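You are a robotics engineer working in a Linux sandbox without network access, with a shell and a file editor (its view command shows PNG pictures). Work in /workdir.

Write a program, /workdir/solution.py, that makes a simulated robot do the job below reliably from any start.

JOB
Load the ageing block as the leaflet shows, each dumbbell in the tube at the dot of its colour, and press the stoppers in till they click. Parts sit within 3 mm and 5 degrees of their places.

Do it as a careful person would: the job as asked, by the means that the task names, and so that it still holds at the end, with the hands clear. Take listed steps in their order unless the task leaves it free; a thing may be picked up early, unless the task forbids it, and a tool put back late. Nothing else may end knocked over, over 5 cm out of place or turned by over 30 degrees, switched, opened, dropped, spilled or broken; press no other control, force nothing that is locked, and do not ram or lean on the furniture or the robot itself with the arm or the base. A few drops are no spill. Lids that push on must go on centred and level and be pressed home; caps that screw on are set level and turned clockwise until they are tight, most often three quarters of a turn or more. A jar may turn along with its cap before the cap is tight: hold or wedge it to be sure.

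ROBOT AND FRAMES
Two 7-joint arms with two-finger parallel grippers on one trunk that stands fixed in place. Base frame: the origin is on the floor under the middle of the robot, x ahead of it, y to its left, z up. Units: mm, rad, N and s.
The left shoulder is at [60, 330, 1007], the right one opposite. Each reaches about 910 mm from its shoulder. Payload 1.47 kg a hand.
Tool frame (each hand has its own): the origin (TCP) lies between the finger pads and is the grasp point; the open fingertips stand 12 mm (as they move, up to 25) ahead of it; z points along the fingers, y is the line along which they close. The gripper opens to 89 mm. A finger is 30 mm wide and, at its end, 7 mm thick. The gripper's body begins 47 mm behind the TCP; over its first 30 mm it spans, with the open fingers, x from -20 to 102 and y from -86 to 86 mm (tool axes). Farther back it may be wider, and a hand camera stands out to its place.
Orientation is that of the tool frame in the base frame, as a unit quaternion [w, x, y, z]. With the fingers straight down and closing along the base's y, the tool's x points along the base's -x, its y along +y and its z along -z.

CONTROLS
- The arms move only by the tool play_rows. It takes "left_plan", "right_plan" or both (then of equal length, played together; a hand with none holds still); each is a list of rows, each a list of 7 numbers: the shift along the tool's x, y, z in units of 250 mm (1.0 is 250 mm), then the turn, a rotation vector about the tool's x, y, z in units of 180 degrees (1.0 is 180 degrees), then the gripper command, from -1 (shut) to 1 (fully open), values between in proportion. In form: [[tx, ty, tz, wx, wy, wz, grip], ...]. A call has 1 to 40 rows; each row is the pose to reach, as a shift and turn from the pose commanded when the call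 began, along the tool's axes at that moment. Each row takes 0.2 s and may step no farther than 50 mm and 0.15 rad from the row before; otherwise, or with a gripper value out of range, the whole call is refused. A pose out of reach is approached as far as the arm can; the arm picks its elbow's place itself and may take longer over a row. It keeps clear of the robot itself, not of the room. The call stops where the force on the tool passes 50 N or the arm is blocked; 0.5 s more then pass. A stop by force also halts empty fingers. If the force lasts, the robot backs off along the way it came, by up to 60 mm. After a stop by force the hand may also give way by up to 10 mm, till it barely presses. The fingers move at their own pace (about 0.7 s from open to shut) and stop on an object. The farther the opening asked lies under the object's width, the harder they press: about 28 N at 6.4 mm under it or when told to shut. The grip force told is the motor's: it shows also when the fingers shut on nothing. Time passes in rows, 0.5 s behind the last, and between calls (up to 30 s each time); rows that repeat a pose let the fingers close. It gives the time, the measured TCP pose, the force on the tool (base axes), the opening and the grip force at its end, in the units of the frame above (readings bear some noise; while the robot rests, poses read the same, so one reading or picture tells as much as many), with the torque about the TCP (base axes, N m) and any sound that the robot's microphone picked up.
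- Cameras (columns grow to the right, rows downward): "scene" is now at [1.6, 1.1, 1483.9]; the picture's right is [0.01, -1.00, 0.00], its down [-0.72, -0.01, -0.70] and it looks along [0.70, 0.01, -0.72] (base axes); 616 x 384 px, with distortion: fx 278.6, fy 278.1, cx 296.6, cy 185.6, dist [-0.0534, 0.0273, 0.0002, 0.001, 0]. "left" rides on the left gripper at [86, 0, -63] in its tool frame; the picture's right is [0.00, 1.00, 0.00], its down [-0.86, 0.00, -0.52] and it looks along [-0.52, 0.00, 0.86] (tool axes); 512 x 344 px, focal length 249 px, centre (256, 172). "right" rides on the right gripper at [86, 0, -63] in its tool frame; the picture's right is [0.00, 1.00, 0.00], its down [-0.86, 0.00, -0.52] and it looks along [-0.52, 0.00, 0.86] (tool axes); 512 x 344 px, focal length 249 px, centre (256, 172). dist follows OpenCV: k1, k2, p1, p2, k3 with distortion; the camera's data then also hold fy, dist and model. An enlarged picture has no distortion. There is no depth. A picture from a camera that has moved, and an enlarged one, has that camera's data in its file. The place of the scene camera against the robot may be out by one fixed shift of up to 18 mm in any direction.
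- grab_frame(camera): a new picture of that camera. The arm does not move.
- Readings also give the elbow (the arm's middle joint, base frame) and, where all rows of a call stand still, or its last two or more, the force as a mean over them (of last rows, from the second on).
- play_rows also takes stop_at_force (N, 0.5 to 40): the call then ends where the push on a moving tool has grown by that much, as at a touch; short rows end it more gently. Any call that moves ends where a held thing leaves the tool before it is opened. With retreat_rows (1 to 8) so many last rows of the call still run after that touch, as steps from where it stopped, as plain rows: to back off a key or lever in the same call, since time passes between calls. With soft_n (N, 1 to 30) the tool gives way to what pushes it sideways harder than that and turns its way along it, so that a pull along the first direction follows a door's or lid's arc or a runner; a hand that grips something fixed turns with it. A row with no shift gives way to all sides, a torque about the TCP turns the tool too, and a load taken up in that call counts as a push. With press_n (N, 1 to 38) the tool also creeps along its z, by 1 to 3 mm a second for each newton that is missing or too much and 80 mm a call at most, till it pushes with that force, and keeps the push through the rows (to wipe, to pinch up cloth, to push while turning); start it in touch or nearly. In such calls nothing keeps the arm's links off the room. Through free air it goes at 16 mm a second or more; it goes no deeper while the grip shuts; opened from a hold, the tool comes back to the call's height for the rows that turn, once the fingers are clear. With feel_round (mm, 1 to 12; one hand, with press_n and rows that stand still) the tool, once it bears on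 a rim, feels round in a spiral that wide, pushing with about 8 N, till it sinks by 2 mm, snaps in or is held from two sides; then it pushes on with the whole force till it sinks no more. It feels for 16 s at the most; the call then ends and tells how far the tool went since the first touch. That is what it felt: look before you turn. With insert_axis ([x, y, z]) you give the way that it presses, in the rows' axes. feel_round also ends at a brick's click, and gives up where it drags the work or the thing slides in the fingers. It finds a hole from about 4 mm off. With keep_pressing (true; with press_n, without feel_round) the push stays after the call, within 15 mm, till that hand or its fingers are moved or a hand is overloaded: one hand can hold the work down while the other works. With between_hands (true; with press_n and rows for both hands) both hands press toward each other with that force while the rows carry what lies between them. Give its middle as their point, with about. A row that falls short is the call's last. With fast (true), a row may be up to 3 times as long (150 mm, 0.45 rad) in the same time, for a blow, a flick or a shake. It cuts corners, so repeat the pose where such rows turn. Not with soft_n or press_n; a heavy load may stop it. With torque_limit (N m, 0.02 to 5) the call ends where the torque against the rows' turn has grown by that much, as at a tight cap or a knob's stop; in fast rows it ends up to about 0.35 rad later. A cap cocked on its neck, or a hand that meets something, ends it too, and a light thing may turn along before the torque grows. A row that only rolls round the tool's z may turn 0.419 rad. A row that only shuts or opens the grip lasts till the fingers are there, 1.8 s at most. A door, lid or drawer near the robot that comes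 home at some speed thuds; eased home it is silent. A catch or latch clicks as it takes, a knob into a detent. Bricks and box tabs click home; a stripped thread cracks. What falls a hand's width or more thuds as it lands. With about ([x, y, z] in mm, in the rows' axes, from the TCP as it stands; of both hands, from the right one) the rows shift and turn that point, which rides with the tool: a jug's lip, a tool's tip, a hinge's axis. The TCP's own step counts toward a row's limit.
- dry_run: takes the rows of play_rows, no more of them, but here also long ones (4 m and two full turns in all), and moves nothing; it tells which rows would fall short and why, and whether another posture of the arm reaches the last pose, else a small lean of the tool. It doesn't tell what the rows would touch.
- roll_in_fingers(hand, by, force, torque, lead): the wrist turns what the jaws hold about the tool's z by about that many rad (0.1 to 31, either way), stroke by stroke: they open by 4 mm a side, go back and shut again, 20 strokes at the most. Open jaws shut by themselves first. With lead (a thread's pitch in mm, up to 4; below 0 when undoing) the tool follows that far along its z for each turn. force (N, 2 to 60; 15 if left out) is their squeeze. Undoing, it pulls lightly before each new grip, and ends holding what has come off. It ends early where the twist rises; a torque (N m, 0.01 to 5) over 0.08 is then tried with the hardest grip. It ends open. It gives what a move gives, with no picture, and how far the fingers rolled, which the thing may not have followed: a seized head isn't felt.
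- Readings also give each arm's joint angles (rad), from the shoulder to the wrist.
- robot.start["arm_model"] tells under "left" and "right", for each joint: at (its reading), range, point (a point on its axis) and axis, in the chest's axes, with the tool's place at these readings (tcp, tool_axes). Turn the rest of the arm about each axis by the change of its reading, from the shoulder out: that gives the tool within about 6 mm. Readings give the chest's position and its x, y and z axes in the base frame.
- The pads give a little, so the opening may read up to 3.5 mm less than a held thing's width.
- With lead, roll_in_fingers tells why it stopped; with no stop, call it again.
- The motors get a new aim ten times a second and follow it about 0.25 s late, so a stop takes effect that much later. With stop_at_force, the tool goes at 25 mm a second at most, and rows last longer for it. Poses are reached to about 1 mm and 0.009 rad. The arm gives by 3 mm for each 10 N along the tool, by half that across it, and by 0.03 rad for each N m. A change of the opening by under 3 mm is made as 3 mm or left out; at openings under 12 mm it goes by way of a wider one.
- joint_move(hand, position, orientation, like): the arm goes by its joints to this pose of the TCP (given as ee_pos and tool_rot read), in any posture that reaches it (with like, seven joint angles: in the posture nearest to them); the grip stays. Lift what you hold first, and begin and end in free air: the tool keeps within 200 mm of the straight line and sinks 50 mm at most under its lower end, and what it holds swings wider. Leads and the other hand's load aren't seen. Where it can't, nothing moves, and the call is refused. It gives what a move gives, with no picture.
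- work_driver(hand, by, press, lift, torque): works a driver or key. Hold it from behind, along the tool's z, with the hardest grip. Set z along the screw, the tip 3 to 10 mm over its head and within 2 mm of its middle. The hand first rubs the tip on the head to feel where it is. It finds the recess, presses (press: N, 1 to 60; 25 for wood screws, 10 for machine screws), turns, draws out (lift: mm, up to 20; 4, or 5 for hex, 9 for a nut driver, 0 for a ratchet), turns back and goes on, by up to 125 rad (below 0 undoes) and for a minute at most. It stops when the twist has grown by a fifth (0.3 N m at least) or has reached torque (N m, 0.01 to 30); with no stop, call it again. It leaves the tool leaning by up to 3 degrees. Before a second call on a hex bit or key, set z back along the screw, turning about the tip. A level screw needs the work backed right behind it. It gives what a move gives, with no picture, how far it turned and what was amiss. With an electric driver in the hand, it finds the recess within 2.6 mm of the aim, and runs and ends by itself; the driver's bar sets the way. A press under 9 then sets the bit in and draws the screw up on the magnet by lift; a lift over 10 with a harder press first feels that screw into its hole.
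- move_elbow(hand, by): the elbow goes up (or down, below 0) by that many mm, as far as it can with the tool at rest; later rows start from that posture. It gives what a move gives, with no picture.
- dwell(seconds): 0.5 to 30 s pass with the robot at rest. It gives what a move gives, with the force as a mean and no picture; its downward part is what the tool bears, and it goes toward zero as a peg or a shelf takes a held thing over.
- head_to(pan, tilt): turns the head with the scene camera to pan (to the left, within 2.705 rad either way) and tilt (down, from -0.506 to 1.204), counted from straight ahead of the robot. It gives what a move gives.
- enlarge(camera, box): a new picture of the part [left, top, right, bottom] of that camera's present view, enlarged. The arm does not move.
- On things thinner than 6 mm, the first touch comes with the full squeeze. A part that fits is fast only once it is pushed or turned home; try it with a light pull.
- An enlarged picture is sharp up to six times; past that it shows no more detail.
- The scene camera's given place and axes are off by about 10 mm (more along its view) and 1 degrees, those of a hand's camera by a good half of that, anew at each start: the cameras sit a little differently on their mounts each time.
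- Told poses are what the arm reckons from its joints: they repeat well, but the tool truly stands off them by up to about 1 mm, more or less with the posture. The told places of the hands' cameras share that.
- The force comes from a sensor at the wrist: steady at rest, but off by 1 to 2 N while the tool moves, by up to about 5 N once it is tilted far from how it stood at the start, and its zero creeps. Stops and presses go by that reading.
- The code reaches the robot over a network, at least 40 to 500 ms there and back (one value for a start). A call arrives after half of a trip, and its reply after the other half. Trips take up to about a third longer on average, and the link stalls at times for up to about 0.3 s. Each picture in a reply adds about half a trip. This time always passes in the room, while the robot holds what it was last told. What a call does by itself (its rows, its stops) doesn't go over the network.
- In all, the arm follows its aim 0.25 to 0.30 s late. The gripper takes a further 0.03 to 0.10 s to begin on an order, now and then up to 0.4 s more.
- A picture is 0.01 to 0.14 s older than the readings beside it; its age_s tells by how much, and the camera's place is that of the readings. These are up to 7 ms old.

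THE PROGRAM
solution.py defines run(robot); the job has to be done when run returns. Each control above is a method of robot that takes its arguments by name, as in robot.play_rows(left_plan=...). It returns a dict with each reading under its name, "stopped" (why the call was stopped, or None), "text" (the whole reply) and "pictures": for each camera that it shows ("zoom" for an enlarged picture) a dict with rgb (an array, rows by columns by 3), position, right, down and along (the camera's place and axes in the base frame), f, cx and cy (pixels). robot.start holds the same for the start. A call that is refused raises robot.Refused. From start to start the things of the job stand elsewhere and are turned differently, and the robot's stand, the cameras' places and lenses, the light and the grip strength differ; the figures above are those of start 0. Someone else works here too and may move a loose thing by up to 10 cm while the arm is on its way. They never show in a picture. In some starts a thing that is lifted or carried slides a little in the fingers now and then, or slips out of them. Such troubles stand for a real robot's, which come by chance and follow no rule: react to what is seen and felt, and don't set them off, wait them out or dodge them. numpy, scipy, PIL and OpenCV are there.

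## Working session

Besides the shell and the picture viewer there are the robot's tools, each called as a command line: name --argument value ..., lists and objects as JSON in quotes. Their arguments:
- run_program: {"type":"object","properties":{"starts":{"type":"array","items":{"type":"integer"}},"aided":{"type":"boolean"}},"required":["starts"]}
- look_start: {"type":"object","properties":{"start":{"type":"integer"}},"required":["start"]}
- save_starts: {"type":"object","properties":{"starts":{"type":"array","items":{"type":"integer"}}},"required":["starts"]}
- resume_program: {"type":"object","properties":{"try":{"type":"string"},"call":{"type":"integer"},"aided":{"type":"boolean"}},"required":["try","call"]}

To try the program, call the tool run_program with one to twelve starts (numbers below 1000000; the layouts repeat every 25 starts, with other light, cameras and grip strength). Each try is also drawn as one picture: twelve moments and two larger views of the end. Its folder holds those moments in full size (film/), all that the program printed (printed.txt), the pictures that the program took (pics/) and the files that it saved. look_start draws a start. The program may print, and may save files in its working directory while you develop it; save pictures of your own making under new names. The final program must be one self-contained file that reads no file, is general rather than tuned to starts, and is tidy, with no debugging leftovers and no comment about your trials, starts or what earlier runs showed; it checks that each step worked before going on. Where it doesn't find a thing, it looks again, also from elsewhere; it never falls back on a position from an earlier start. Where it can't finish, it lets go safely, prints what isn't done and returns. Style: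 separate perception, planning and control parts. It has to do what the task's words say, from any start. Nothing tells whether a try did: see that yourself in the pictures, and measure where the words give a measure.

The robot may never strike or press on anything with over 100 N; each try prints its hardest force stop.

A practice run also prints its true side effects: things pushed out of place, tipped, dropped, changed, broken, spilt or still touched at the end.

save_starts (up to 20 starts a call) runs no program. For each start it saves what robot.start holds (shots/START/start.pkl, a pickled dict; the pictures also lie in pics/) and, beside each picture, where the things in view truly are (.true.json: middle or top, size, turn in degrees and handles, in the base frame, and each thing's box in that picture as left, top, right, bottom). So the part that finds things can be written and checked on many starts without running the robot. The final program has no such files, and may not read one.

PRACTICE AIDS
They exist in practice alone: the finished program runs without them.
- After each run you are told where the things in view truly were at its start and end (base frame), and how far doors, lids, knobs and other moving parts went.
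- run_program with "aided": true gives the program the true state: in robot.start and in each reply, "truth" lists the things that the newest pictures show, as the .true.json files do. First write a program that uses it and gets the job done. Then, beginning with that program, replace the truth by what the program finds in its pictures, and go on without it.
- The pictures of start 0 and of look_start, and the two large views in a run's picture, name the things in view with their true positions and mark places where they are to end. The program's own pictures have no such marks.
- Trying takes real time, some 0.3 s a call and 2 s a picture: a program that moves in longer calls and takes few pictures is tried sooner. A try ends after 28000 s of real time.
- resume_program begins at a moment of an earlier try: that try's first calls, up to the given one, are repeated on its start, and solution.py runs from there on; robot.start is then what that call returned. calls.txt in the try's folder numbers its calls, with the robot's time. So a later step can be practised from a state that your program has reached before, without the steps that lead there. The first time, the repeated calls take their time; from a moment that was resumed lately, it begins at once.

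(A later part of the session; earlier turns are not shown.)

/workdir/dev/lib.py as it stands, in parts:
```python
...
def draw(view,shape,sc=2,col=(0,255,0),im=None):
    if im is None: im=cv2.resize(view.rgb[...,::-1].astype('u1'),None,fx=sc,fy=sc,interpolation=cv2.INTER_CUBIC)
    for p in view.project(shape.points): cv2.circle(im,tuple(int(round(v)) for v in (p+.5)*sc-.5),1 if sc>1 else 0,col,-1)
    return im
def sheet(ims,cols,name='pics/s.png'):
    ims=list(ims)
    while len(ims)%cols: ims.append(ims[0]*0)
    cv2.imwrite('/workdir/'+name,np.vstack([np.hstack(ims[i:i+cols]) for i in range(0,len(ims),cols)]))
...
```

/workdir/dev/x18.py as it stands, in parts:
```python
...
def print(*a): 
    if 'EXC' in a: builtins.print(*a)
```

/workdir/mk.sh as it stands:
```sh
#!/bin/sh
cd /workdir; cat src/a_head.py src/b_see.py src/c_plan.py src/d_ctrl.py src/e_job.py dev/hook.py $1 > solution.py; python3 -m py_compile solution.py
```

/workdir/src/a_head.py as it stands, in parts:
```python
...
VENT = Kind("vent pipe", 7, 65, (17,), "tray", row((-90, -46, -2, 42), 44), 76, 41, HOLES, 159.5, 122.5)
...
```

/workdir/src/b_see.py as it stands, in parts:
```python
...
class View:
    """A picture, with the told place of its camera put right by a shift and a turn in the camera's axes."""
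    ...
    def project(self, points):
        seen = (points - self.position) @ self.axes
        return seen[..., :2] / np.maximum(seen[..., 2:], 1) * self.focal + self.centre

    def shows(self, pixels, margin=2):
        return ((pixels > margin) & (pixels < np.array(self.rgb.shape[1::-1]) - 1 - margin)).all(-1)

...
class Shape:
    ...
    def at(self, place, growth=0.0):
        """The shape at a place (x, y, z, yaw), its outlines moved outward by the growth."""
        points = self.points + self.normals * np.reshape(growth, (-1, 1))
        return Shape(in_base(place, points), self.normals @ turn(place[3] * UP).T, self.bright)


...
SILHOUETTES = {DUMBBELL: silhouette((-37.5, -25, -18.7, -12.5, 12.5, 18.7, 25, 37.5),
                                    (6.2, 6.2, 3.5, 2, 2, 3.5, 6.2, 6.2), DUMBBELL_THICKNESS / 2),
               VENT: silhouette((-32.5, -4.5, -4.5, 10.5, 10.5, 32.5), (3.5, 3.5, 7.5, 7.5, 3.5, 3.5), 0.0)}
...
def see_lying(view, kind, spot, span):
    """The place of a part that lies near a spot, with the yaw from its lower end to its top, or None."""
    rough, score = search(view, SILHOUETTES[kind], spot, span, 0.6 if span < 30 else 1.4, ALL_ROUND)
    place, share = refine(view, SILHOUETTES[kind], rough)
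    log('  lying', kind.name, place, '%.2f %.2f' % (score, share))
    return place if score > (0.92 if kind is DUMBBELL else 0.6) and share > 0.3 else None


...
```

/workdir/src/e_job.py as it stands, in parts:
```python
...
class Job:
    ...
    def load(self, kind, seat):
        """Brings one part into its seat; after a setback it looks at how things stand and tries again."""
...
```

run_program --starts '[21,22,23,24]'

```text
start 21: the program ran to its end; ended at 1595 s after 931 calls; force stops 0; side effects: none; picture: runs/088_start21/film.png
truly, at the start (base frame, mm): ageing block middle [695.0, -60.0, 855.0], turned -109.0 degrees; ageing tube middle [740.0, 324.0, 888.0], turned -109.0 degrees; small dumbbell middle [631.0, 248.0, 875.0], turned -109.0 degrees; vent pipe middle [686.0, -262.0, 873.0], turned -103.0 degrees; ageing tube middle [723.0, 273.0, 888.0], turned -109.0 degrees; small dumbbell middle [666.0, 350.0, 875.0], turned -109.0 degrees; vent pipe middle [676.0, -305.0, 873.0], turned -103.0 degrees; ageing tube middle [705.0, 222.0, 888.0], turned -109.0 degrees; small dumbbell middle [613.0, 197.0, 875.0], turned -109.0 degrees; vent pipe middle [666.0, -348.0, 873.0], turned -103.0 degrees; ageing tube middle [688.0, 171.0, 888.0], turned -109.0 degrees; small dumbbell middle [648.0, 299.0, 875.0], turned -109.0 degrees; vent pipe middle [656.0, -390.0, 873.0], turned -103.0 degrees; dial thermometer middle [646.0, -434.0, 875.0], turned -103.0 degrees; stopper middle [610.0, -254.0, 851.0], turned -103.0 degrees; stopper middle [598.0, -306.0, 851.0], turned -103.0 degrees
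truly, at the end (base frame, mm): ageing block middle [695.0, -60.0, 855.0], turned -109.0 degrees; ageing tube middle [734.0, 30.0, 888.0], turned -124.0 degrees; small dumbbell middle [739.0, 29.0, 879.0], turned -109.0 degrees; vent pipe middle [734.0, 29.0, 956.0], turned -83.0 degrees; ageing tube middle [718.0, -18.0, 888.0], turned -109.0 degrees; vent pipe middle [719.0, -18.0, 956.0], turned -86.0 degrees; ageing tube middle [702.0, -65.0, 888.0], turned -105.0 degrees; vent pipe middle [702.0, -66.0, 956.0], turned -87.0 degrees; ageing tube middle [686.0, -112.0, 888.0], turned -120.0 degrees; small dumbbell middle [687.0, -113.0, 879.0], turned -109.0 degrees; vent pipe middle [687.0, -113.0, 956.0], turned -118.0 degrees; dial thermometer middle [670.0, -161.0, 874.0], turned -55.0 degrees; stopper middle [734.0, 30.0, 939.0], turned -98.0 degrees; stopper middle [718.0, -18.0, 939.0], turned -89.0 degrees; stopper middle [702.0, -65.0, 939.0], turned -88.0 degrees; stopper middle [686.0, -112.0, 939.0], turned -60.0 degrees
The block is loaded.

start 22: the program ran to its end; ended at 1664 s after 1018 calls; force stops 0; side effects: none; picture: runs/088_start22/film.png
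truly, at the start (base frame, mm): ageing block middle [599.0, 129.0, 855.0], turned 15.0 degrees; ageing tube middle [653.0, 411.0, 888.0], turned -93.0 degrees; small dumbbell middle [569.0, 308.0, 875.0], turned -93.0 degrees; vent pipe middle [662.0, -131.0, 873.0], turned -107.0 degrees; ageing tube middle [650.0, 357.0, 888.0], turned -93.0 degrees; small dumbbell middle [575.0, 416.0, 875.0], turned -93.0 degrees; vent pipe middle [649.0, -173.0, 873.0], turned -107.0 degrees; ageing tube middle [648.0, 304.0, 888.0], turned -93.0 degrees; small dumbbell middle [566.0, 254.0, 875.0], turned -93.0 degrees; vent pipe middle [637.0, -215.0, 873.0], turned -107.0 degrees; ageing tube middle [645.0, 250.0, 888.0], turned -93.0 degrees; small dumbbell middle [572.0, 362.0, 875.0], turned -93.0 degrees; vent pipe middle [624.0, -258.0, 873.0], turned -107.0 degrees; dial thermometer middle [611.0, -301.0, 875.0], turned -107.0 degrees; stopper middle [587.0, -118.0, 851.0], turned -107.0 degrees; stopper middle [571.0, -169.0, 851.0], turned -107.0 degrees
truly, at the end (base frame, mm): ageing block middle [599.0, 129.0, 855.0], turned 15.0 degrees; ageing tube middle [502.0, 110.0, 888.0], turned -109.0 degrees; vent pipe middle [610.0, -109.0, 846.0], turned -122.0 degrees; ageing tube middle [550.0, 124.0, 888.0], turned -94.0 degrees; vent pipe middle [647.0, 151.0, 956.0], turned -97.0 degrees; ageing tube middle [599.0, 137.0, 888.0], turned -93.0 degrees; small dumbbell middle [598.0, 137.0, 879.0], turned -164.0 degrees; vent pipe middle [598.0, 137.0, 956.0], turned -89.0 degrees; ageing tube middle [647.0, 151.0, 888.0], turned -104.0 degrees; vent pipe middle [550.0, 125.0, 956.0], turned -103.0 degrees; dial thermometer middle [695.0, 164.0, 875.0], turned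 -143.0 degrees; stopper middle [647.0, 151.0, 939.0], turned -93.0 degrees; stopper middle [599.0, 137.0, 939.0], turned -97.0 degrees; stopper middle [550.0, 124.0, 939.0], turned -97.0 degrees; stopper middle [502.0, 110.0, 939.0], turned -82.0 degrees; parts board middle [605.0, 333.0, 845.0], turned -93.0 degrees
Setback with vent pipe 4: it isn't where it was. Looking again.
Setback with vent pipe 1: there is none within reach. Looking again.
Setback with vent pipe 1: there is none within reach. Looking again.
Setback with vent pipe 1: there is none within reach. Looking again.
Setback with vent pipe 1: there is none within reach. Looking again.
Giving up vent pipe 1: all attempts failed.
Not done: vent pipe 1 isn't loaded.

start 23: the program ran to its end; ended at 1935 s after 1079 calls; force stops 0; side effects: none; picture: runs/088_start23/film.png
truly, at the start (base frame, mm): ageing block middle [591.0, 135.0, 855.0], turned 28.0 degrees; ageing tube middle [639.0, 496.0, 888.0], turned -91.0 degrees; small dumbbell middle [558.0, 389.0, 875.0], turned -91.0 degrees; vent pipe middle [649.0, -92.0, 873.0], turned -74.0 degrees; ageing tube middle [638.0, 442.0, 888.0], turned -91.0 degrees; small dumbbell middle [560.0, 497.0, 875.0], turned -91.0 degrees; vent pipe middle [661.0, -134.0, 873.0], turned -74.0 degrees; ageing tube middle [637.0, 388.0, 888.0], turned -91.0 degrees; small dumbbell middle [558.0, 335.0, 875.0], turned -91.0 degrees; vent pipe middle [673.0, -177.0, 873.0], turned -74.0 degrees; ageing tube middle [637.0, 334.0, 888.0], turned -91.0 degrees; small dumbbell middle [559.0, 443.0, 875.0], turned -91.0 degrees; vent pipe middle [685.0, -219.0, 873.0], turned -74.0 degrees; dial thermometer middle [697.0, -262.0, 875.0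], turned -74.0 degrees; stopper middle [579.0, -121.0, 851.0], turned -74.0 degrees; stopper middle [593.0, -173.0, 851.0], turned -74.0 degrees
truly, at the end (base frame, mm): ageing block middle [591.0, 135.0, 855.0], turned 28.0 degrees; ageing tube middle [501.0, 96.0, 888.0], turned -100.0 degrees; small dumbbell middle [501.0, 97.0, 879.0], turned -152.0 degrees; vent pipe middle [632.0, 167.0, 956.0], turned -67.0 degrees; ageing tube middle [545.0, 119.0, 888.0], turned -86.0 degrees; small dumbbell middle [546.0, 120.0, 879.0], turned -152.0 degrees; vent pipe middle [588.0, 142.0, 956.0], turned -63.0 degrees; ageing tube middle [589.0, 142.0, 888.0], turned -86.0 degrees; small dumbbell middle [589.0, 143.0, 879.0], turned -152.0 degrees; vent pipe middle [545.0, 119.0, 956.0], turned -62.0 degrees; ageing tube middle [633.0, 167.0, 888.0], turned -101.0 degrees; small dumbbell middle [634.0, 166.0, 879.0], turned -152.0 degrees; vent pipe middle [501.0, 97.0, 956.0], turned -88.0 degrees; dial thermometer middle [678.0, 190.0, 875.0], turned -108.0 degrees; stopper middle [633.0, 167.0, 939.0], turned -59.0 degrees; stopper middle [589.0, 142.0, 939.0], turned -45.0 degrees
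The block is loaded.

start 24: the program ran to its end; ended at 1495 s after 899 calls; force stops 0; side effects: none; picture: runs/088_start24/film.png
truly, at the start (base frame, mm): ageing block middle [658.0, 1.0, 855.0], turned -79.0 degrees; ageing tube middle [701.0, 381.0, 888.0], turned -97.0 degrees; small dumbbell middle [610.0, 283.0, 875.0], turned -97.0 degrees; vent pipe middle [728.0, -212.0, 873.0], turned -95.0 degrees; ageing tube middle [695.0, 327.0, 888.0], turned -97.0 degrees; small dumbbell middle [623.0, 390.0, 875.0], turned -97.0 degrees; vent pipe middle [724.0, -256.0, 873.0], turned -95.0 degrees; ageing tube middle [689.0, 274.0, 888.0], turned -97.0 degrees; small dumbbell middle [604.0, 229.0, 875.0], turned -97.0 degrees; vent pipe middle [720.0, -300.0, 873.0], turned -95.0 degrees; ageing tube middle [682.0, 220.0, 888.0], turned -97.0 degrees; small dumbbell middle [617.0, 336.0, 875.0], turned -97.0 degrees; vent pipe middle [715.0, -344.0, 873.0], turned -95.0 degrees; dial thermometer middle [711.0, -389.0, 875.0], turned -95.0 degrees; stopper middle [651.0, -214.0, 851.0], turned -95.0 degrees; stopper middle [646.0, -268.0, 851.0], turned -95.0 degrees
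truly, at the end (base frame, mm): ageing block middle [658.0, 1.0, 855.0], turned -79.0 degrees; ageing tube middle [646.0, 99.0, 888.0], turned -137.0 degrees; vent pipe middle [646.0, 98.0, 956.0], turned -78.0 degrees; ageing tube middle [657.0, 50.0, 888.0], turned -142.0 degrees; small dumbbell middle [657.0, 51.0, 879.0], turned -82.0 degrees; vent pipe middle [657.0, 49.0, 956.0], turned -81.0 degrees; ageing tube middle [676.0, -48.0, 888.0], turned -117.0 degrees; small dumbbell middle [667.0, 2.0, 879.0], turned -78.0 degrees; vent pipe middle [666.0, 2.0, 956.0], turned -80.0 degrees; ageing tube middle [666.0, 2.0, 888.0], turned -126.0 degrees; small dumbbell middle [676.0, -47.0, 879.0], turned -79.0 degrees; vent pipe middle [676.0, -48.0, 956.0], turned -108.0 degrees; dial thermometer middle [686.0, -99.0, 875.0], turned -35.0 degrees; stopper middle [646.0, 99.0, 939.0], turned -91.0 degrees; stopper middle [657.0, 50.0, 939.0], turned -90.0 degrees; stopper middle [666.0, 2.0, 939.0], turned -71.0 degrees
The block is loaded.
```

```bash
cd /workdir; ls runs/088_start22 runs/088_start22/film; ls runs/088_start22/pics | wc -l; ls runs/088_start22/pics | head -5; cat runs/088_start22/printed.txt | head -3; cat dev/when.py | head -30; for s in 17 18 19 20; do tail -1 runs/087_start$s/calls.txt; done;  for s in 21 22 23 24; do tail -1 runs/088_start$s/calls.txt; done
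```

```text
runs/088_start22:
calls.txt
film
film.png
pics
printed.txt
solution.py

runs/088_start22/film:
00_0s.png
01_52s.png
02_90s.png
03_154s.png
04_254s.png
05_408s.png
06_562s.png
07_772s.png
08_951s.png
09_1172s.png
10_1372s.png
11_1664s.png
324
000_left.json
000_left.png
000_right.json
000_right.png
000_scene.json
Setback with vent pipe 4: it isn't where it was. Looking again.
Setback with vent pipe 1: there is none within reach. Looking again.
Setback with vent pipe 1: there is none within reach. Looking again.
# usage: when.py RUNDIR name x y radius  -> changes in truth of the thing near (x,y)
exec(open('dev/lib.py').read())
S=pickle.load(open(sys.argv[1]+'/snaps.pkl','rb'));n=sys.argv[2];p=np.array([float(sys.argv[3]),float(sys.argv[4])]);last=None
for s in S:
    o=[(t['centre'],t['tilt'],t['yaw']) for t in s['truth'] if t['name']==n and np.linalg.norm(np.array(t['centre'][:2])-p)<float(sys.argv[5])]
    if o and o!=last: print('%.0f'%s['clock'],s['tag'][-40:],o)
    if o: last=o
    elif len(sys.argv)>6: print('%.0f'%s['clock'],'-')
1085 1728.5 s play_rows
984 1832.9 s play_rows
982 1477.5 s play_rows
967 1461.9 s play_rows
931 1594.8 s play_rows
1018 1663.6 s play_rows
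1079 1934.4 s play_rows
899 1494.7 s play_rows
```

```bash
cd /workdir && python3 - <<'EOF'
import glob,json,numpy as np,os
calls={int(l.split()[0]):l.split()[1:] for l in open('runs/088_start22/calls.txt') if l[0].isdigit()}
F=sorted(glob.glob('runs/088_start22/pics/*.json'))
print(json.load(open(F[40])).keys())
pc=[k for k,v in calls.items() if v[2] in('grab_frame','enlarge')]
print(len(F),len(pc))
for f,k in zip(F[3:],pc):
    j=json.load(open(f));p=np.array(j['position'])
    if 500<float(calls[k][0])<1420 and p[1]<-0: print(os.path.basename(f)[:-5],k,calls[k][0],p.round(),end=' | ')
EOF
```

```text
dict_keys(['position', 'right', 'down', 'along', 'f', 'cx', 'cy', 'age_s'])
162 159
479_left 578 951.6 [ 693. -152. 1159.] | 483_zoom 582 955.8 [ 695. -154. 1055.] | 556_right 649 1064.9 [ 592. -113. 1159.] | 560_zoom 664 1085.3 [ 621. -100. 1013.] | 632_right 728 1187.1 [ 584. -162. 1160.] | 636_zoom 752 1232.0 [ 608. -154. 1014.] | 701_right 780 1276.0 [ 569. -214. 1160.] | 705_zoom 786 1288.6 [ 591. -205. 1014.] | 768_right 816 1334.7 [ 542. -270. 1161.] | 772_zoom 829 1353.7 [ 570. -263. 1016.] | 827_left 860 1406.3 [ 692. -154. 1158.] | 831_zoom 864 1410.6 [ 695. -155. 1056.] | 
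```

```bash
cd /workdir && python3 - <<'EOF'
import glob,json,numpy as np,os,cv2
calls={int(l.split()[0]):l.split()[1:] for l in open('runs/088_start22/calls.txt') if l[0].isdigit()}
F=sorted(glob.glob('runs/088_start22/pics/*.json'))
pc=[k for k,v in calls.items() if v[2] in('grab_frame','enlarge')]
for f,k in zip(F[3:],pc):
    j=json.load(open(f));p=np.array(j['position'])
    if 900<float(calls[k][0])<1100: print(os.path.basename(f)[:-5],k,calls[k][0],p.round(),end=' | ')
ims=[]
for n in ('479_left','483_zoom','556_right','827_left','831_zoom'):
    im=cv2.resize(cv2.imread('runs/088_start22/pics/%s.png'%n),(512,344));cv2.putText(im,n,(4,16),0,.5,(0,255,255),1);ims.append(im)
ims.append(cv2.resize(cv2.imread('runs/088_start22/film/09_1172s.png'),(512,344)))
cv2.imwrite('pics/s.png',np.vstack([np.hstack(ims[:3]),np.hstack(ims[3:])]))
EOF
```

```text
446_zoom 556 916.0 [ 512.   71. 1140.] | 466_left 564 930.2 [ 501.  110. 1107.] | 467_zoom 565 930.8 [ 501.  110. 1107.] | 472_left 570 936.3 [ 501.  111. 1106.] | 473_zoom 571 936.9 [ 501.  111. 1106.] | 479_left 578 951.6 [ 693. -152. 1159.] | 483_zoom 582 955.8 [ 695. -154. 1055.] | 499_left 597 975.9 [ 538.   81. 1130.] | 535_left 622 1025.0 [ 501.  110. 1106.] | 536_zoom 631 1040.9 [ 501.  110. 1106.] | 542_left 632 1041.5 [ 645.  149. 1106.] | 543_zoom 637 1047.7 [ 645.  149. 1106.] | 548_left 638 1048.2 [ 646.  150. 1106.] | 549_zoom 645 1060.6 [ 646.  150. 1106.] | 556_right 649 1064.9 [ 592. -113. 1159.] | 560_zoom 664 1085.3 [ 621. -100. 1013.] | 
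```

View /workdir/pics/s.png

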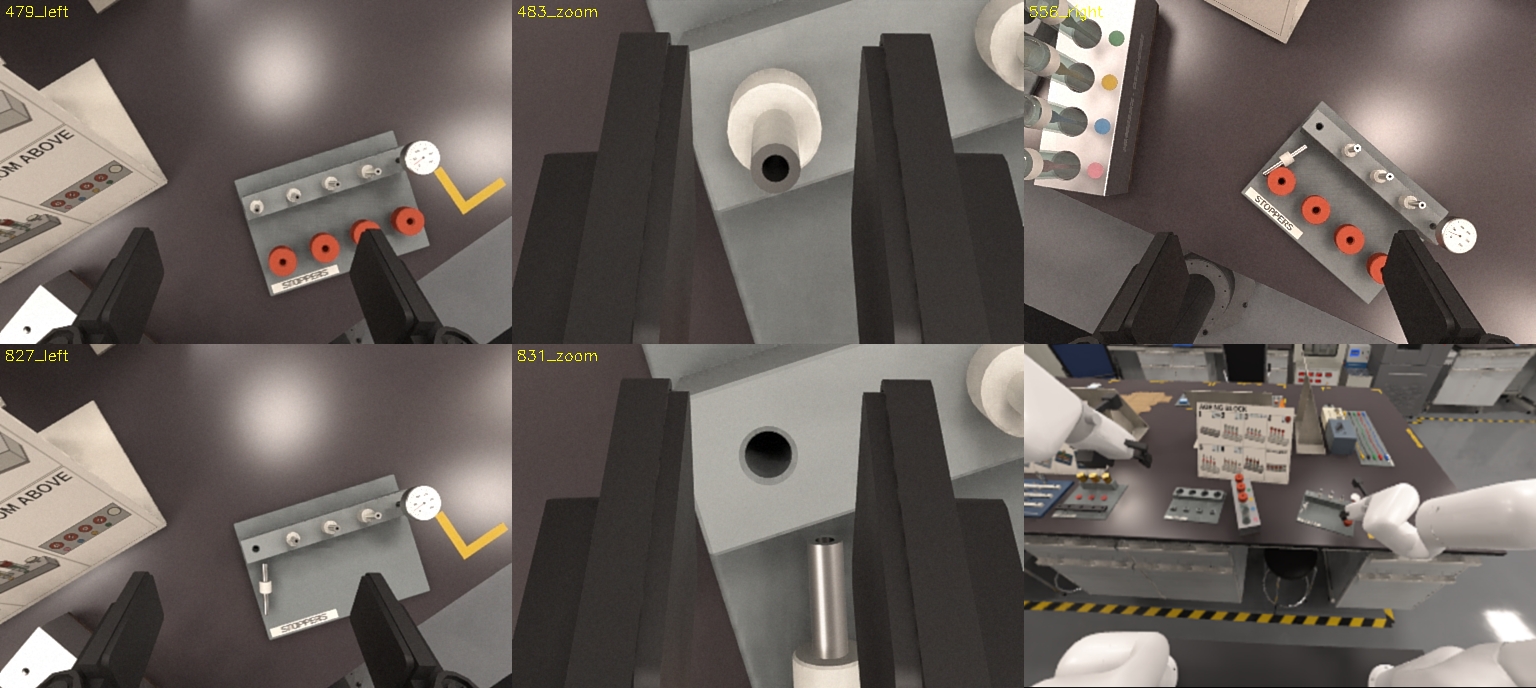

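```bash
cd /workdir && sed -n '572,626p' runs/088_start22/calls.txt | awk '{printf "%s:%s:%s ", $1,$2,substr($4,1,4)}'; echo; python3 - <<'EOF'
import glob,json,numpy as np,os
for f in sorted(glob.glob('/workdir/runs/088_start22/pics/*.json')):
    n=int(os.path.basename(f)[:3])
    if 470<=n<=560: print(os.path.basename(f),np.round(json.load(open(f))['position']))
EOF
```

```text
572:942.2:play 573:945.4:play 574:947.5:play 575:948.6:join 576:948.8:dry_ 577:951.4:play 578:951.6:grab 579:954.0:play 580:955.4:play 581:955.6:dry_ 582:955.8:enla 583:956.9:play 584:957.9:play 585:958.8:play 586:959.7:play 587:961.9:play 588:962.8:play 589:963.8:play 590:964.7:play 591:965.6:play 592:966.8:play 593:968.1:play 594:970.3:play 595:973.4:play 596:975.7:play 597:975.9:grab 598:977.2:play 599:978.2:play 600:979.1:play 601:980.0:play 602:987.3:play 603:988.5:play 604:990.0:play 605:991.4:play 606:992.3:play 607:993.3:play 608:994.2:play 609:995.1:play 610:996.5:play 611:999.2:play 612:1001.4:play 613:1003.7:play 614:1005.9:play 615:1008.0:play 616:1010.1:play 617:1012.3:play 618:1014.4:play 619:1022.2:play 620:1023.3:play 621:1024.8:play 622:1025.0:enla 623:1026.1:play 624:1027.5:play 625:1031.6:play 626:1034.5:play 
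472_left.json [ 501.  111. 1106.]
473_zoom.json [ 501.  111. 1106.]
479_left.json [ 693. -152. 1159.]
483_zoom.json [ 695. -154. 1055.]
499_left.json [ 538.   81. 1130.]
535_left.json [ 501.  110. 1106.]
536_zoom.json [ 501.  110. 1106.]
542_left.json [ 645.  149. 1106.]
543_zoom.json [ 645.  149. 1106.]
548_left.json [ 646.  150. 1106.]
549_zoom.json [ 646.  150. 1106.]
556_right.json [ 592. -113. 1159.]
560_zoom.json [ 621. -100. 1013.]
```

```bash
cd /workdir && ./mk.sh
```

```text
(no output)
```

run_program --starts '[22,21]' --aided true

```text
start 22: the program ran to its end; ended at 1768 s after 1109 calls; force stops 0; side effects: none; picture: runs/089_start22/film.png
truly, at the start (base frame, mm): ageing block middle [599.0, 129.0, 855.0], turned 15.0 degrees; ageing tube middle [653.0, 411.0, 888.0], turned -93.0 degrees; small dumbbell middle [569.0, 308.0, 875.0], turned -93.0 degrees; vent pipe middle [662.0, -131.0, 873.0], turned -107.0 degrees; ageing tube middle [650.0, 357.0, 888.0], turned -93.0 degrees; small dumbbell middle [575.0, 416.0, 875.0], turned -93.0 degrees; vent pipe middle [649.0, -173.0, 873.0], turned -107.0 degrees; ageing tube middle [648.0, 304.0, 888.0], turned -93.0 degrees; small dumbbell middle [566.0, 254.0, 875.0], turned -93.0 degrees; vent pipe middle [637.0, -215.0, 873.0], turned -107.0 degrees; ageing tube middle [645.0, 250.0, 888.0], turned -93.0 degrees; small dumbbell middle [572.0, 362.0, 875.0], turned -93.0 degrees; vent pipe middle [624.0, -258.0, 873.0], turned -107.0 degrees; dial thermometer middle [611.0, -301.0, 875.0], turned -107.0 degrees; stopper middle [587.0, -118.0, 851.0], turned -107.0 degrees; stopper middle [571.0, -169.0, 851.0], turned -107.0 degrees
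truly, at the end (base frame, mm): ageing block middle [599.0, 129.0, 855.0], turned 15.0 degrees; ageing tube middle [502.0, 111.0, 888.0], turned -109.0 degrees; vent pipe middle [647.0, 150.0, 956.0], turned -93.0 degrees; ageing tube middle [550.0, 124.0, 888.0], turned -98.0 degrees; small dumbbell middle [550.0, 124.0, 879.0], turned -165.0 degrees; vent pipe middle [599.0, 138.0, 956.0], turned -94.0 degrees; ageing tube middle [599.0, 137.0, 888.0], turned -93.0 degrees; small dumbbell middle [597.0, 137.0, 879.0], turned -165.0 degrees; vent pipe middle [550.0, 124.0, 956.0], turned -89.0 degrees; ageing tube middle [646.0, 151.0, 888.0], turned -103.0 degrees; small dumbbell middle [647.0, 151.0, 879.0], turned -165.0 degrees; vent pipe middle [502.0, 110.0, 956.0], turned 120.0 degrees; dial thermometer middle [697.0, 164.0, 875.0], turned -142.0 degrees; stopper middle [646.0, 151.0, 939.0], turned -98.0 degrees; stopper middle [599.0, 137.0, 939.0], turned -97.0 degrees; stopper middle [550.0, 124.0, 939.0], turned -97.0 degrees
Setback with vent pipe 1: stopped in row 7 (right hand): the held thing left the tool; the commanded pose is now the measured one. Looking again.
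The block is loaded.
L7 U0 U0 U0 U0 U0 back U0 U0 U0 heard SB(vent pipe 0 stopped in row 7 (right hand) back END[(0, 2), (0, 0), (0, 2), (0, 0)] t=1767

start 21: the program ran to its end; ended at 1571 s after 938 calls; force stops 0; side effects: none; picture: runs/089_start21/film.png
truly, at the start (base frame, mm): ageing block middle [695.0, -60.0, 855.0], turned -109.0 degrees; ageing tube middle [740.0, 324.0, 888.0], turned -109.0 degrees; small dumbbell middle [631.0, 248.0, 875.0], turned -109.0 degrees; vent pipe middle [686.0, -262.0, 873.0], turned -103.0 degrees; ageing tube middle [723.0, 273.0, 888.0], turned -109.0 degrees; small dumbbell middle [666.0, 350.0, 875.0], turned -109.0 degrees; vent pipe middle [676.0, -305.0, 873.0], turned -103.0 degrees; ageing tube middle [705.0, 222.0, 888.0], turned -109.0 degrees; small dumbbell middle [613.0, 197.0, 875.0], turned -109.0 degrees; vent pipe middle [666.0, -348.0, 873.0], turned -103.0 degrees; ageing tube middle [688.0, 171.0, 888.0], turned -109.0 degrees; small dumbbell middle [648.0, 299.0, 875.0], turned -109.0 degrees; vent pipe middle [656.0, -390.0, 873.0], turned -103.0 degrees; dial thermometer middle [646.0, -434.0, 875.0], turned -103.0 degrees; stopper middle [610.0, -254.0, 851.0], turned -103.0 degrees; stopper middle [598.0, -306.0, 851.0], turned -103.0 degrees
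truly, at the end (base frame, mm): ageing block middle [695.0, -60.0, 855.0], turned -109.0 degrees; ageing tube middle [734.0, 30.0, 888.0], turned -124.0 degrees; small dumbbell middle [734.0, 30.0, 879.0], turned -109.0 degrees; vent pipe middle [735.0, 29.0, 956.0], turned -81.0 degrees; ageing tube middle [718.0, -18.0, 888.0], turned -109.0 degrees; small dumbbell middle [719.0, -18.0, 879.0], turned -109.0 degrees; vent pipe middle [718.0, -19.0, 956.0], turned -86.0 degrees; ageing tube middle [702.0, -65.0, 888.0], turned -107.0 degrees; small dumbbell middle [703.0, -65.0, 879.0], turned -109.0 degrees; vent pipe middle [702.0, -65.0, 956.0], turned -86.0 degrees; ageing tube middle [686.0, -112.0, 888.0], turned -118.0 degrees; small dumbbell middle [686.0, -112.0, 879.0], turned -108.0 degrees; vent pipe middle [686.0, -112.0, 956.0], turned -117.0 degrees; dial thermometer middle [670.0, -161.0, 875.0], turned -51.0 degrees; stopper middle [734.0, 30.0, 939.0], turned -99.0 degrees; stopper middle [718.0, -18.0, 939.0], turned -89.0 degrees
The block is loaded.
U0 U0 U0 U0 U0 back U0 back U0 U0 back END[(0, 2), (0, 0), (0, 1), (0, 2)] t=1571
```

```bash
cd /workdir && cat > dev/pmap.py <<'EOF'
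import glob,json,numpy as np,os,sys
def pmap(d):
    calls={int(l.split()[0]):l.split()[1:] for l in open(d+'/calls.txt') if l[0].isdigit()}
    F=sorted(glob.glob(d+'/pics/*.json'),key=lambda f:int(os.path.basename(f).split('_')[0]))
    pc=[k for k,v in calls.items() if v[2] in('grab_frame','enlarge')]
    return [(os.path.basename(f)[:-5],k,float(calls[k][0]),np.array(json.load(open(f))['position'])) for f,k in zip(F[3:],pc)]
if __name__=='__main__':
    for n,k,t,p in pmap(sys.argv[1]):
        if float(sys.argv[2])<t<float(sys.argv[3]): print(n,k,t,p.round(),end=' | ')
EOF
python3 dev/pmap.py runs/088_start22 780 1000; echo; grep -n "DROP\|SETBACK\|retrieval\|lying\|t90" runs/089_start22/log.txt | cut -c1-140; grep -c "  insert" runs/089_start22/log.txt; grep -E "^ *[0-9.]+ (tube|dumbbell|stopper|vent pipe|thermometer) [0-9] (left|right)" runs/089_start22/log.txt | awk '{printf "%s:%s ", $1,$2}'
```

```text
535_left 485 809.9 [ 501.  110. 1106.] | 536_zoom 486 810.4 [ 501.  110. 1106.] | 542_left 491 816.5 [ 645.  149. 1106.] | 543_zoom 492 817.0 [ 645.  149. 1106.] | 548_left 497 822.2 [ 646.  150. 1106.] | 549_zoom 498 822.7 [ 646.  150. 1106.] | 556_right 505 837.6 [ 592. -113. 1159.] | 560_zoom 509 841.2 [ 621. -100. 1013.] | 576_right 524 859.5 [ 679.  175. 1092.] | 580_right 528 862.5 [ 630.  140. 1104.] | 609_zoom 556 916.0 [ 677.  174. 1105.] | 617_left 564 930.2 [ 597.  138. 1107.] | 618_zoom 565 930.8 [ 597.  138. 1107.] | 623_left 570 936.3 [ 598.  137. 1108.] | 624_zoom 571 936.9 [ 598.  137. 1108.] | 632_right 578 951.6 [ 584. -162. 1160.] | 636_zoom 582 955.8 [ 608. -154. 1014.] | 651_right 597 975.9 [ 633.  157. 1093.] | 
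227:1464.4 !! SETBACK vent pipe 0 stopped in row 7 (right hand): the held thing left the tool; the commanded pose is now the measured one
233:1499.0   lying vent pipe [ 527.45 -159.53  841.5     6.08] 0.49 0.44
234:1506.3   lying vent pipe [ 692.6  -127.7   841.5     2.88] 0.53 0.54
235:1519.6   lying vent pipe [516.6  103.02 841.5    4.87] 0.47 0.50
236:1533.4   lying vent pipe [815.63  -6.   841.5    1.77] 0.54 0.64
237:1540.8   lying vent pipe [ 534.49 -162.42  841.5     2.85] 0.47 0.44
238:1554.6   lying vent pipe [529.32 125.88 841.5    4.81] 0.56 0.61
239:1569.2   lying vent pipe [477.49  46.63 841.5    3.33] 1.00 0.93
240:1569.2   lying vent pipe [477.19  48.16 837.5    3.32] 1.00 0.72
244:1583.9   retrieval left -170 reach 164 room 9 cost 0
245:1583.9   retrieval right -170 reach 117 room 9 cost 0
246:1583.9 vent pipe 3 right t90 h-170>45 c95 w7 z1083 f0
248:1602.3   lying vent pipe [479.67  46.95 837.5    3.27] 0.72 0.47
18
127.2:tube 195.9:tube 262.6:tube 328.0:tube 390.0:dumbbell 465.4:vent 564.6:dumbbell 641.3:dumbbell 716.6:dumbbell 804.8:stopper 916.7:stopper 1020.2:stopper 1125.1:stopper 1222.7:vent 1284.4:vent 1358.3:vent 1430.6:vent 1583.9:vent 1679.3:thermometer 
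```

```bash
cd /workdir && python3 dev/pmap.py runs/088_start22 330 812; echo; awk '$2>735 && $2<812 {printf "%s:%s:%s ", $1,$2,substr($4,1,4)}' runs/088_start22/calls.txt
```

```text
223_zoom 189 337.0 [ 584.  117. 1082.] | 230_left 195 346.0 [ 688.  415. 1178.] | 234_zoom 199 350.1 [ 688.  416. 1089.] | 250_left 214 374.8 [ 536.  105. 1109.] | 260_zoom 223 401.8 [ 536.  105. 1082.] | 267_left 229 410.2 [ 608.  361. 1159.] | 271_zoom 233 414.0 [ 612.  360. 1063.] | 285_left 246 430.8 [ 656.  110. 1140.] | 286_zoom 247 431.3 [ 656.  110. 1140.] | 304_left 264 468.6 [ 646.  150. 1106.] | 305_zoom 265 469.2 [ 646.  150. 1106.] | 310_left 270 474.8 [ 646.  150. 1107.] | 311_zoom 271 475.3 [ 646.  150. 1107.] | 318_left 277 483.1 [ 603.  252. 1158.] | 322_zoom 281 486.9 [ 606.  252. 1062.] | 338_left 296 505.6 [ 610.   98. 1140.] | 339_zoom 297 506.1 [ 610.   98. 1140.] | 360_left 317 546.1 [ 597.  137. 1106.] | 361_zoom 318 546.6 [ 597.  137. 1106.] | 366_left 323 551.9 [ 597.  137. 1106.] | 367_zoom 324 552.3 [ 597.  137. 1106.] | 373_left 330 559.5 [ 611.  414. 1158.] | 378_zoom 334 563.6 [ 615.  415. 1062.] | 389_left 345 579.2 [ 560.   84. 1140.] | 390_zoom 346 579.7 [ 560.   84. 1140.] | 411_left 366 620.1 [ 549.  123. 1106.] | 412_zoom 367 620.6 [ 549.  123. 1106.] | 418_left 372 625.8 [ 550.  124. 1105.] | 419_zoom 373 626.3 [ 550.  124. 1105.] | 425_left 379 635.1 [ 605.  308. 1158.] | 429_zoom 383 639.1 [ 609.  305. 1062.] | 444_left 398 658.5 [ 512.   71. 1139.] | 446_zoom 399 659.0 [ 512.   71. 1140.] | 466_left 418 697.9 [ 501.  110. 1107.] | 467_zoom 419 698.4 [ 501.  110. 1107.] | 472_left 424 703.7 [ 501.  111. 1106.] | 473_zoom 425 704.2 [ 501.  111. 1106.] | 479_left 431 717.0 [ 693. -152. 1159.] | 483_zoom 435 721.1 [ 695. -154. 1055.] | 499_left 450 742.4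 [ 538.   81. 1130.] | 535_left 485 809.9 [ 501.  110. 1106.] | 536_zoom 486 810.4 [ 501.  110. 1106.] | 
446:735.8:play 447:737.5:play 448:740.4:play 449:742.2:play 450:742.4:grab 451:743.6:play 452:744.6:play 453:745.5:play 454:746.4:play 455:750.0:play 456:751.4:play 457:752.7:play 458:754.0:play 459:755.4:play 460:756.8:play 461:758.1:play 462:759.5:play 463:760.8:play 464:762.1:play 465:766.3:play 466:768.6:play 467:771.2:play 468:772.3:play 469:775.2:play 470:776.1:play 471:780.6:play 472:781.5:play 473:782.5:play 474:783.5:play 475:784.5:play 476:793.2:play 477:797.8:play 478:798.9:play 479:800.8:play 480:802.9:play 481:804.1:play 482:807.2:play 483:808.3:play 484:809.7:play 485:809.9:grab 486:810.4:enla 
```

```bash
cd /workdir && python3 - <<'EOF'
exec(open('dev/lib.py').read());exec(open('dev/pmap.py').read().split('if __name')[0])
def log(*a): print('   ',*a)
d='runs/088_start22';P=pmap(d);i=[n for n,*_ in P].index('831_zoom');ims=[]
def V(n):
    j=json.load(open(f'{d}/pics/{n}.json'));j['rgb']=cv2.imread(f'{d}/pics/{n}.png')[...,::-1];return View(j)
for n,k,t,p in P[i+1:i+22]:
    v=V(n);c=np.array([610,-109,845.5]);px=v.project(c);print(n,t,p.round(),px.round())
    if v.shows(px,30):
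        see_lying(v,VENT,c,12 if 'zoom' in n else 180);ims.append(cv2.resize(draw(v,SILHOUETTES[VENT].at(np.r_[c,np.radians(148)]),1.0),(512,344)))
sheet(ims[:6],3)
EOF
```

```text
835_left 1271.6 [ 599.  129. 1160.] [430.  97.]
      lying vent pipe [ 608.48 -109.29  845.5     5.72] 0.94 0.92
838_left 1275.5 [ 646.  151. 1159.] [463. 147.]
      lying vent pipe [ 608.64 -108.31  845.5     5.71] 0.94 0.90
839_zoom 1276.0 [ 646.  151. 1159.] [1290.   45.]
845_right 1288.6 [ 594. -203. 1160.] [187. 140.]
      lying vent pipe [ 606.48 -112.63  845.5     5.74] 0.98 1.00
849_zoom 1294.6 [ 660. -131. 1136.] [ 66. 367.]
855_right 1300.2 [ 595.  -35. 1102.] [325. 194.]
      lying vent pipe [ 610.06 -113.93  845.5     5.76] 0.93 0.83
856_zoom 1302.8 [ 595.  -35. 1102.] [250. 166.]
      lying vent pipe [ 609.82 -114.1   845.5     5.78] 0.86 0.67
864_left 1318.1 [ 646.  151. 1122.] [488. 142.]
865_zoom 1318.6 [ 646.  151. 1122.] [994.  81.]
872_right 1330.5 [ 684. -158. 1158.] [197. 214.]
      lying vent pipe [ 606.18 -113.45  845.5     5.73] 0.94 0.94
876_zoom 1334.7 [ 686. -158. 1056.] [-118.  154.]
889_right 1353.7 [ 680.  174. 1146.] [415. 353.]
893_right 1356.8 [ 629.  141. 1158.] [408. 296.]
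      lying vent pipe [ 610.54 -115.98  845.5     5.75] 0.93 0.83
905_zoom 1379.6 [ 678.  175. 1132.] [959. 659.]
913_left 1394.0 [ 596.  138. 1122.] [458.  83.]
      lying vent pipe [ 608.22 -108.58  845.5     5.72] 0.83 0.74
914_zoom 1394.5 [ 596.  138. 1122.] [ 901. -104.]
921_right 1406.3 [ 673. -203. 1195.] [178. 199.]
      lying vent pipe [ 605.17 -112.55  845.5     5.75] 0.90 1.00
925_zoom 1410.6 [ 674. -203. 1057.] [-301.   66.]
940_right 1433.5 [ 631.  161. 1146.] [430. 312.]
      lying vent pipe [ 611.01 -116.18  845.5     5.74] 0.89 0.68
950_zoom 1453.6 [ 629.  162. 1133.] [1021.  497.]
958_left 1469.6 [ 548.  125. 1122.] [424.  32.]
      lying vent pipe [ 607.86 -109.1   845.5     5.77] 0.80 0.57
```

View /workdir/pics/s.png

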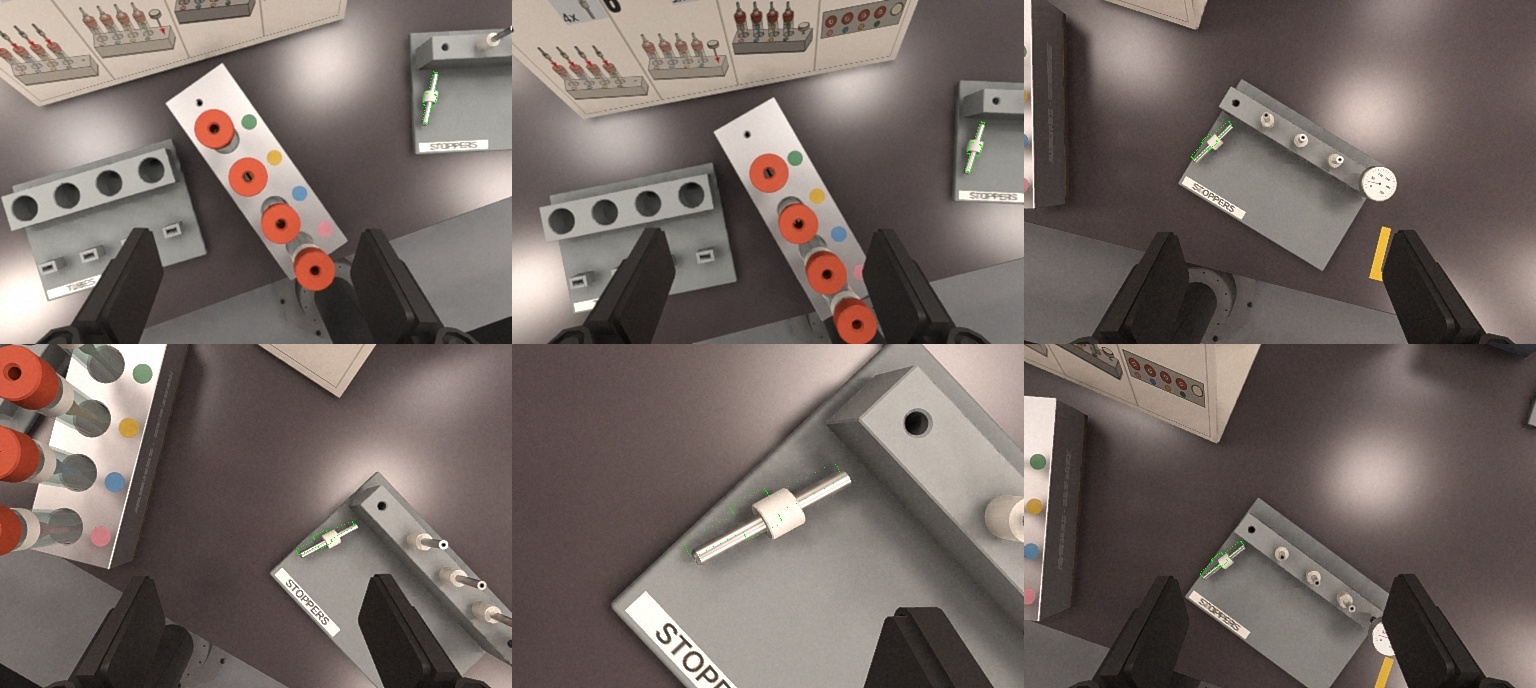

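```bash
cd /workdir && python3 - <<'EOF'
exec(open('dev/lib.py').read());exec(open('dev/pmap.py').read().split('if __name')[0])
d='runs/088_start21';P=pmap(d);ims=[]
def V(n):
    j=json.load(open(f'{d}/pics/{n}.json'));j['rgb']=cv2.imread(f'{d}/pics/{n}.png')[...,::-1];return View(j)
c=np.array([735,30,905.])
for n,k,t,p in P:
    if t<700: continue
    v=V(n);px=v.project(c)
    if v.shows(px,10):
        r=v.focal*45/np.linalg.norm(c-v.position);M=np.array([[r/80,0,px[0]-r],[0,r/80,px[1]-r]])
        im=cv2.warpAffine(v.rgb[...,::-1].astype('u1'),M,(160,160),flags=cv2.WARP_INVERSE_MAP|cv2.INTER_CUBIC);cv2.putText(im,'%d %.0f'%(k,t),(2,12),0,.4,(0,255,255),1);ims.append(im)
print(len(ims));sheet(ims[:40],10)
EOF
```

```text
39
```

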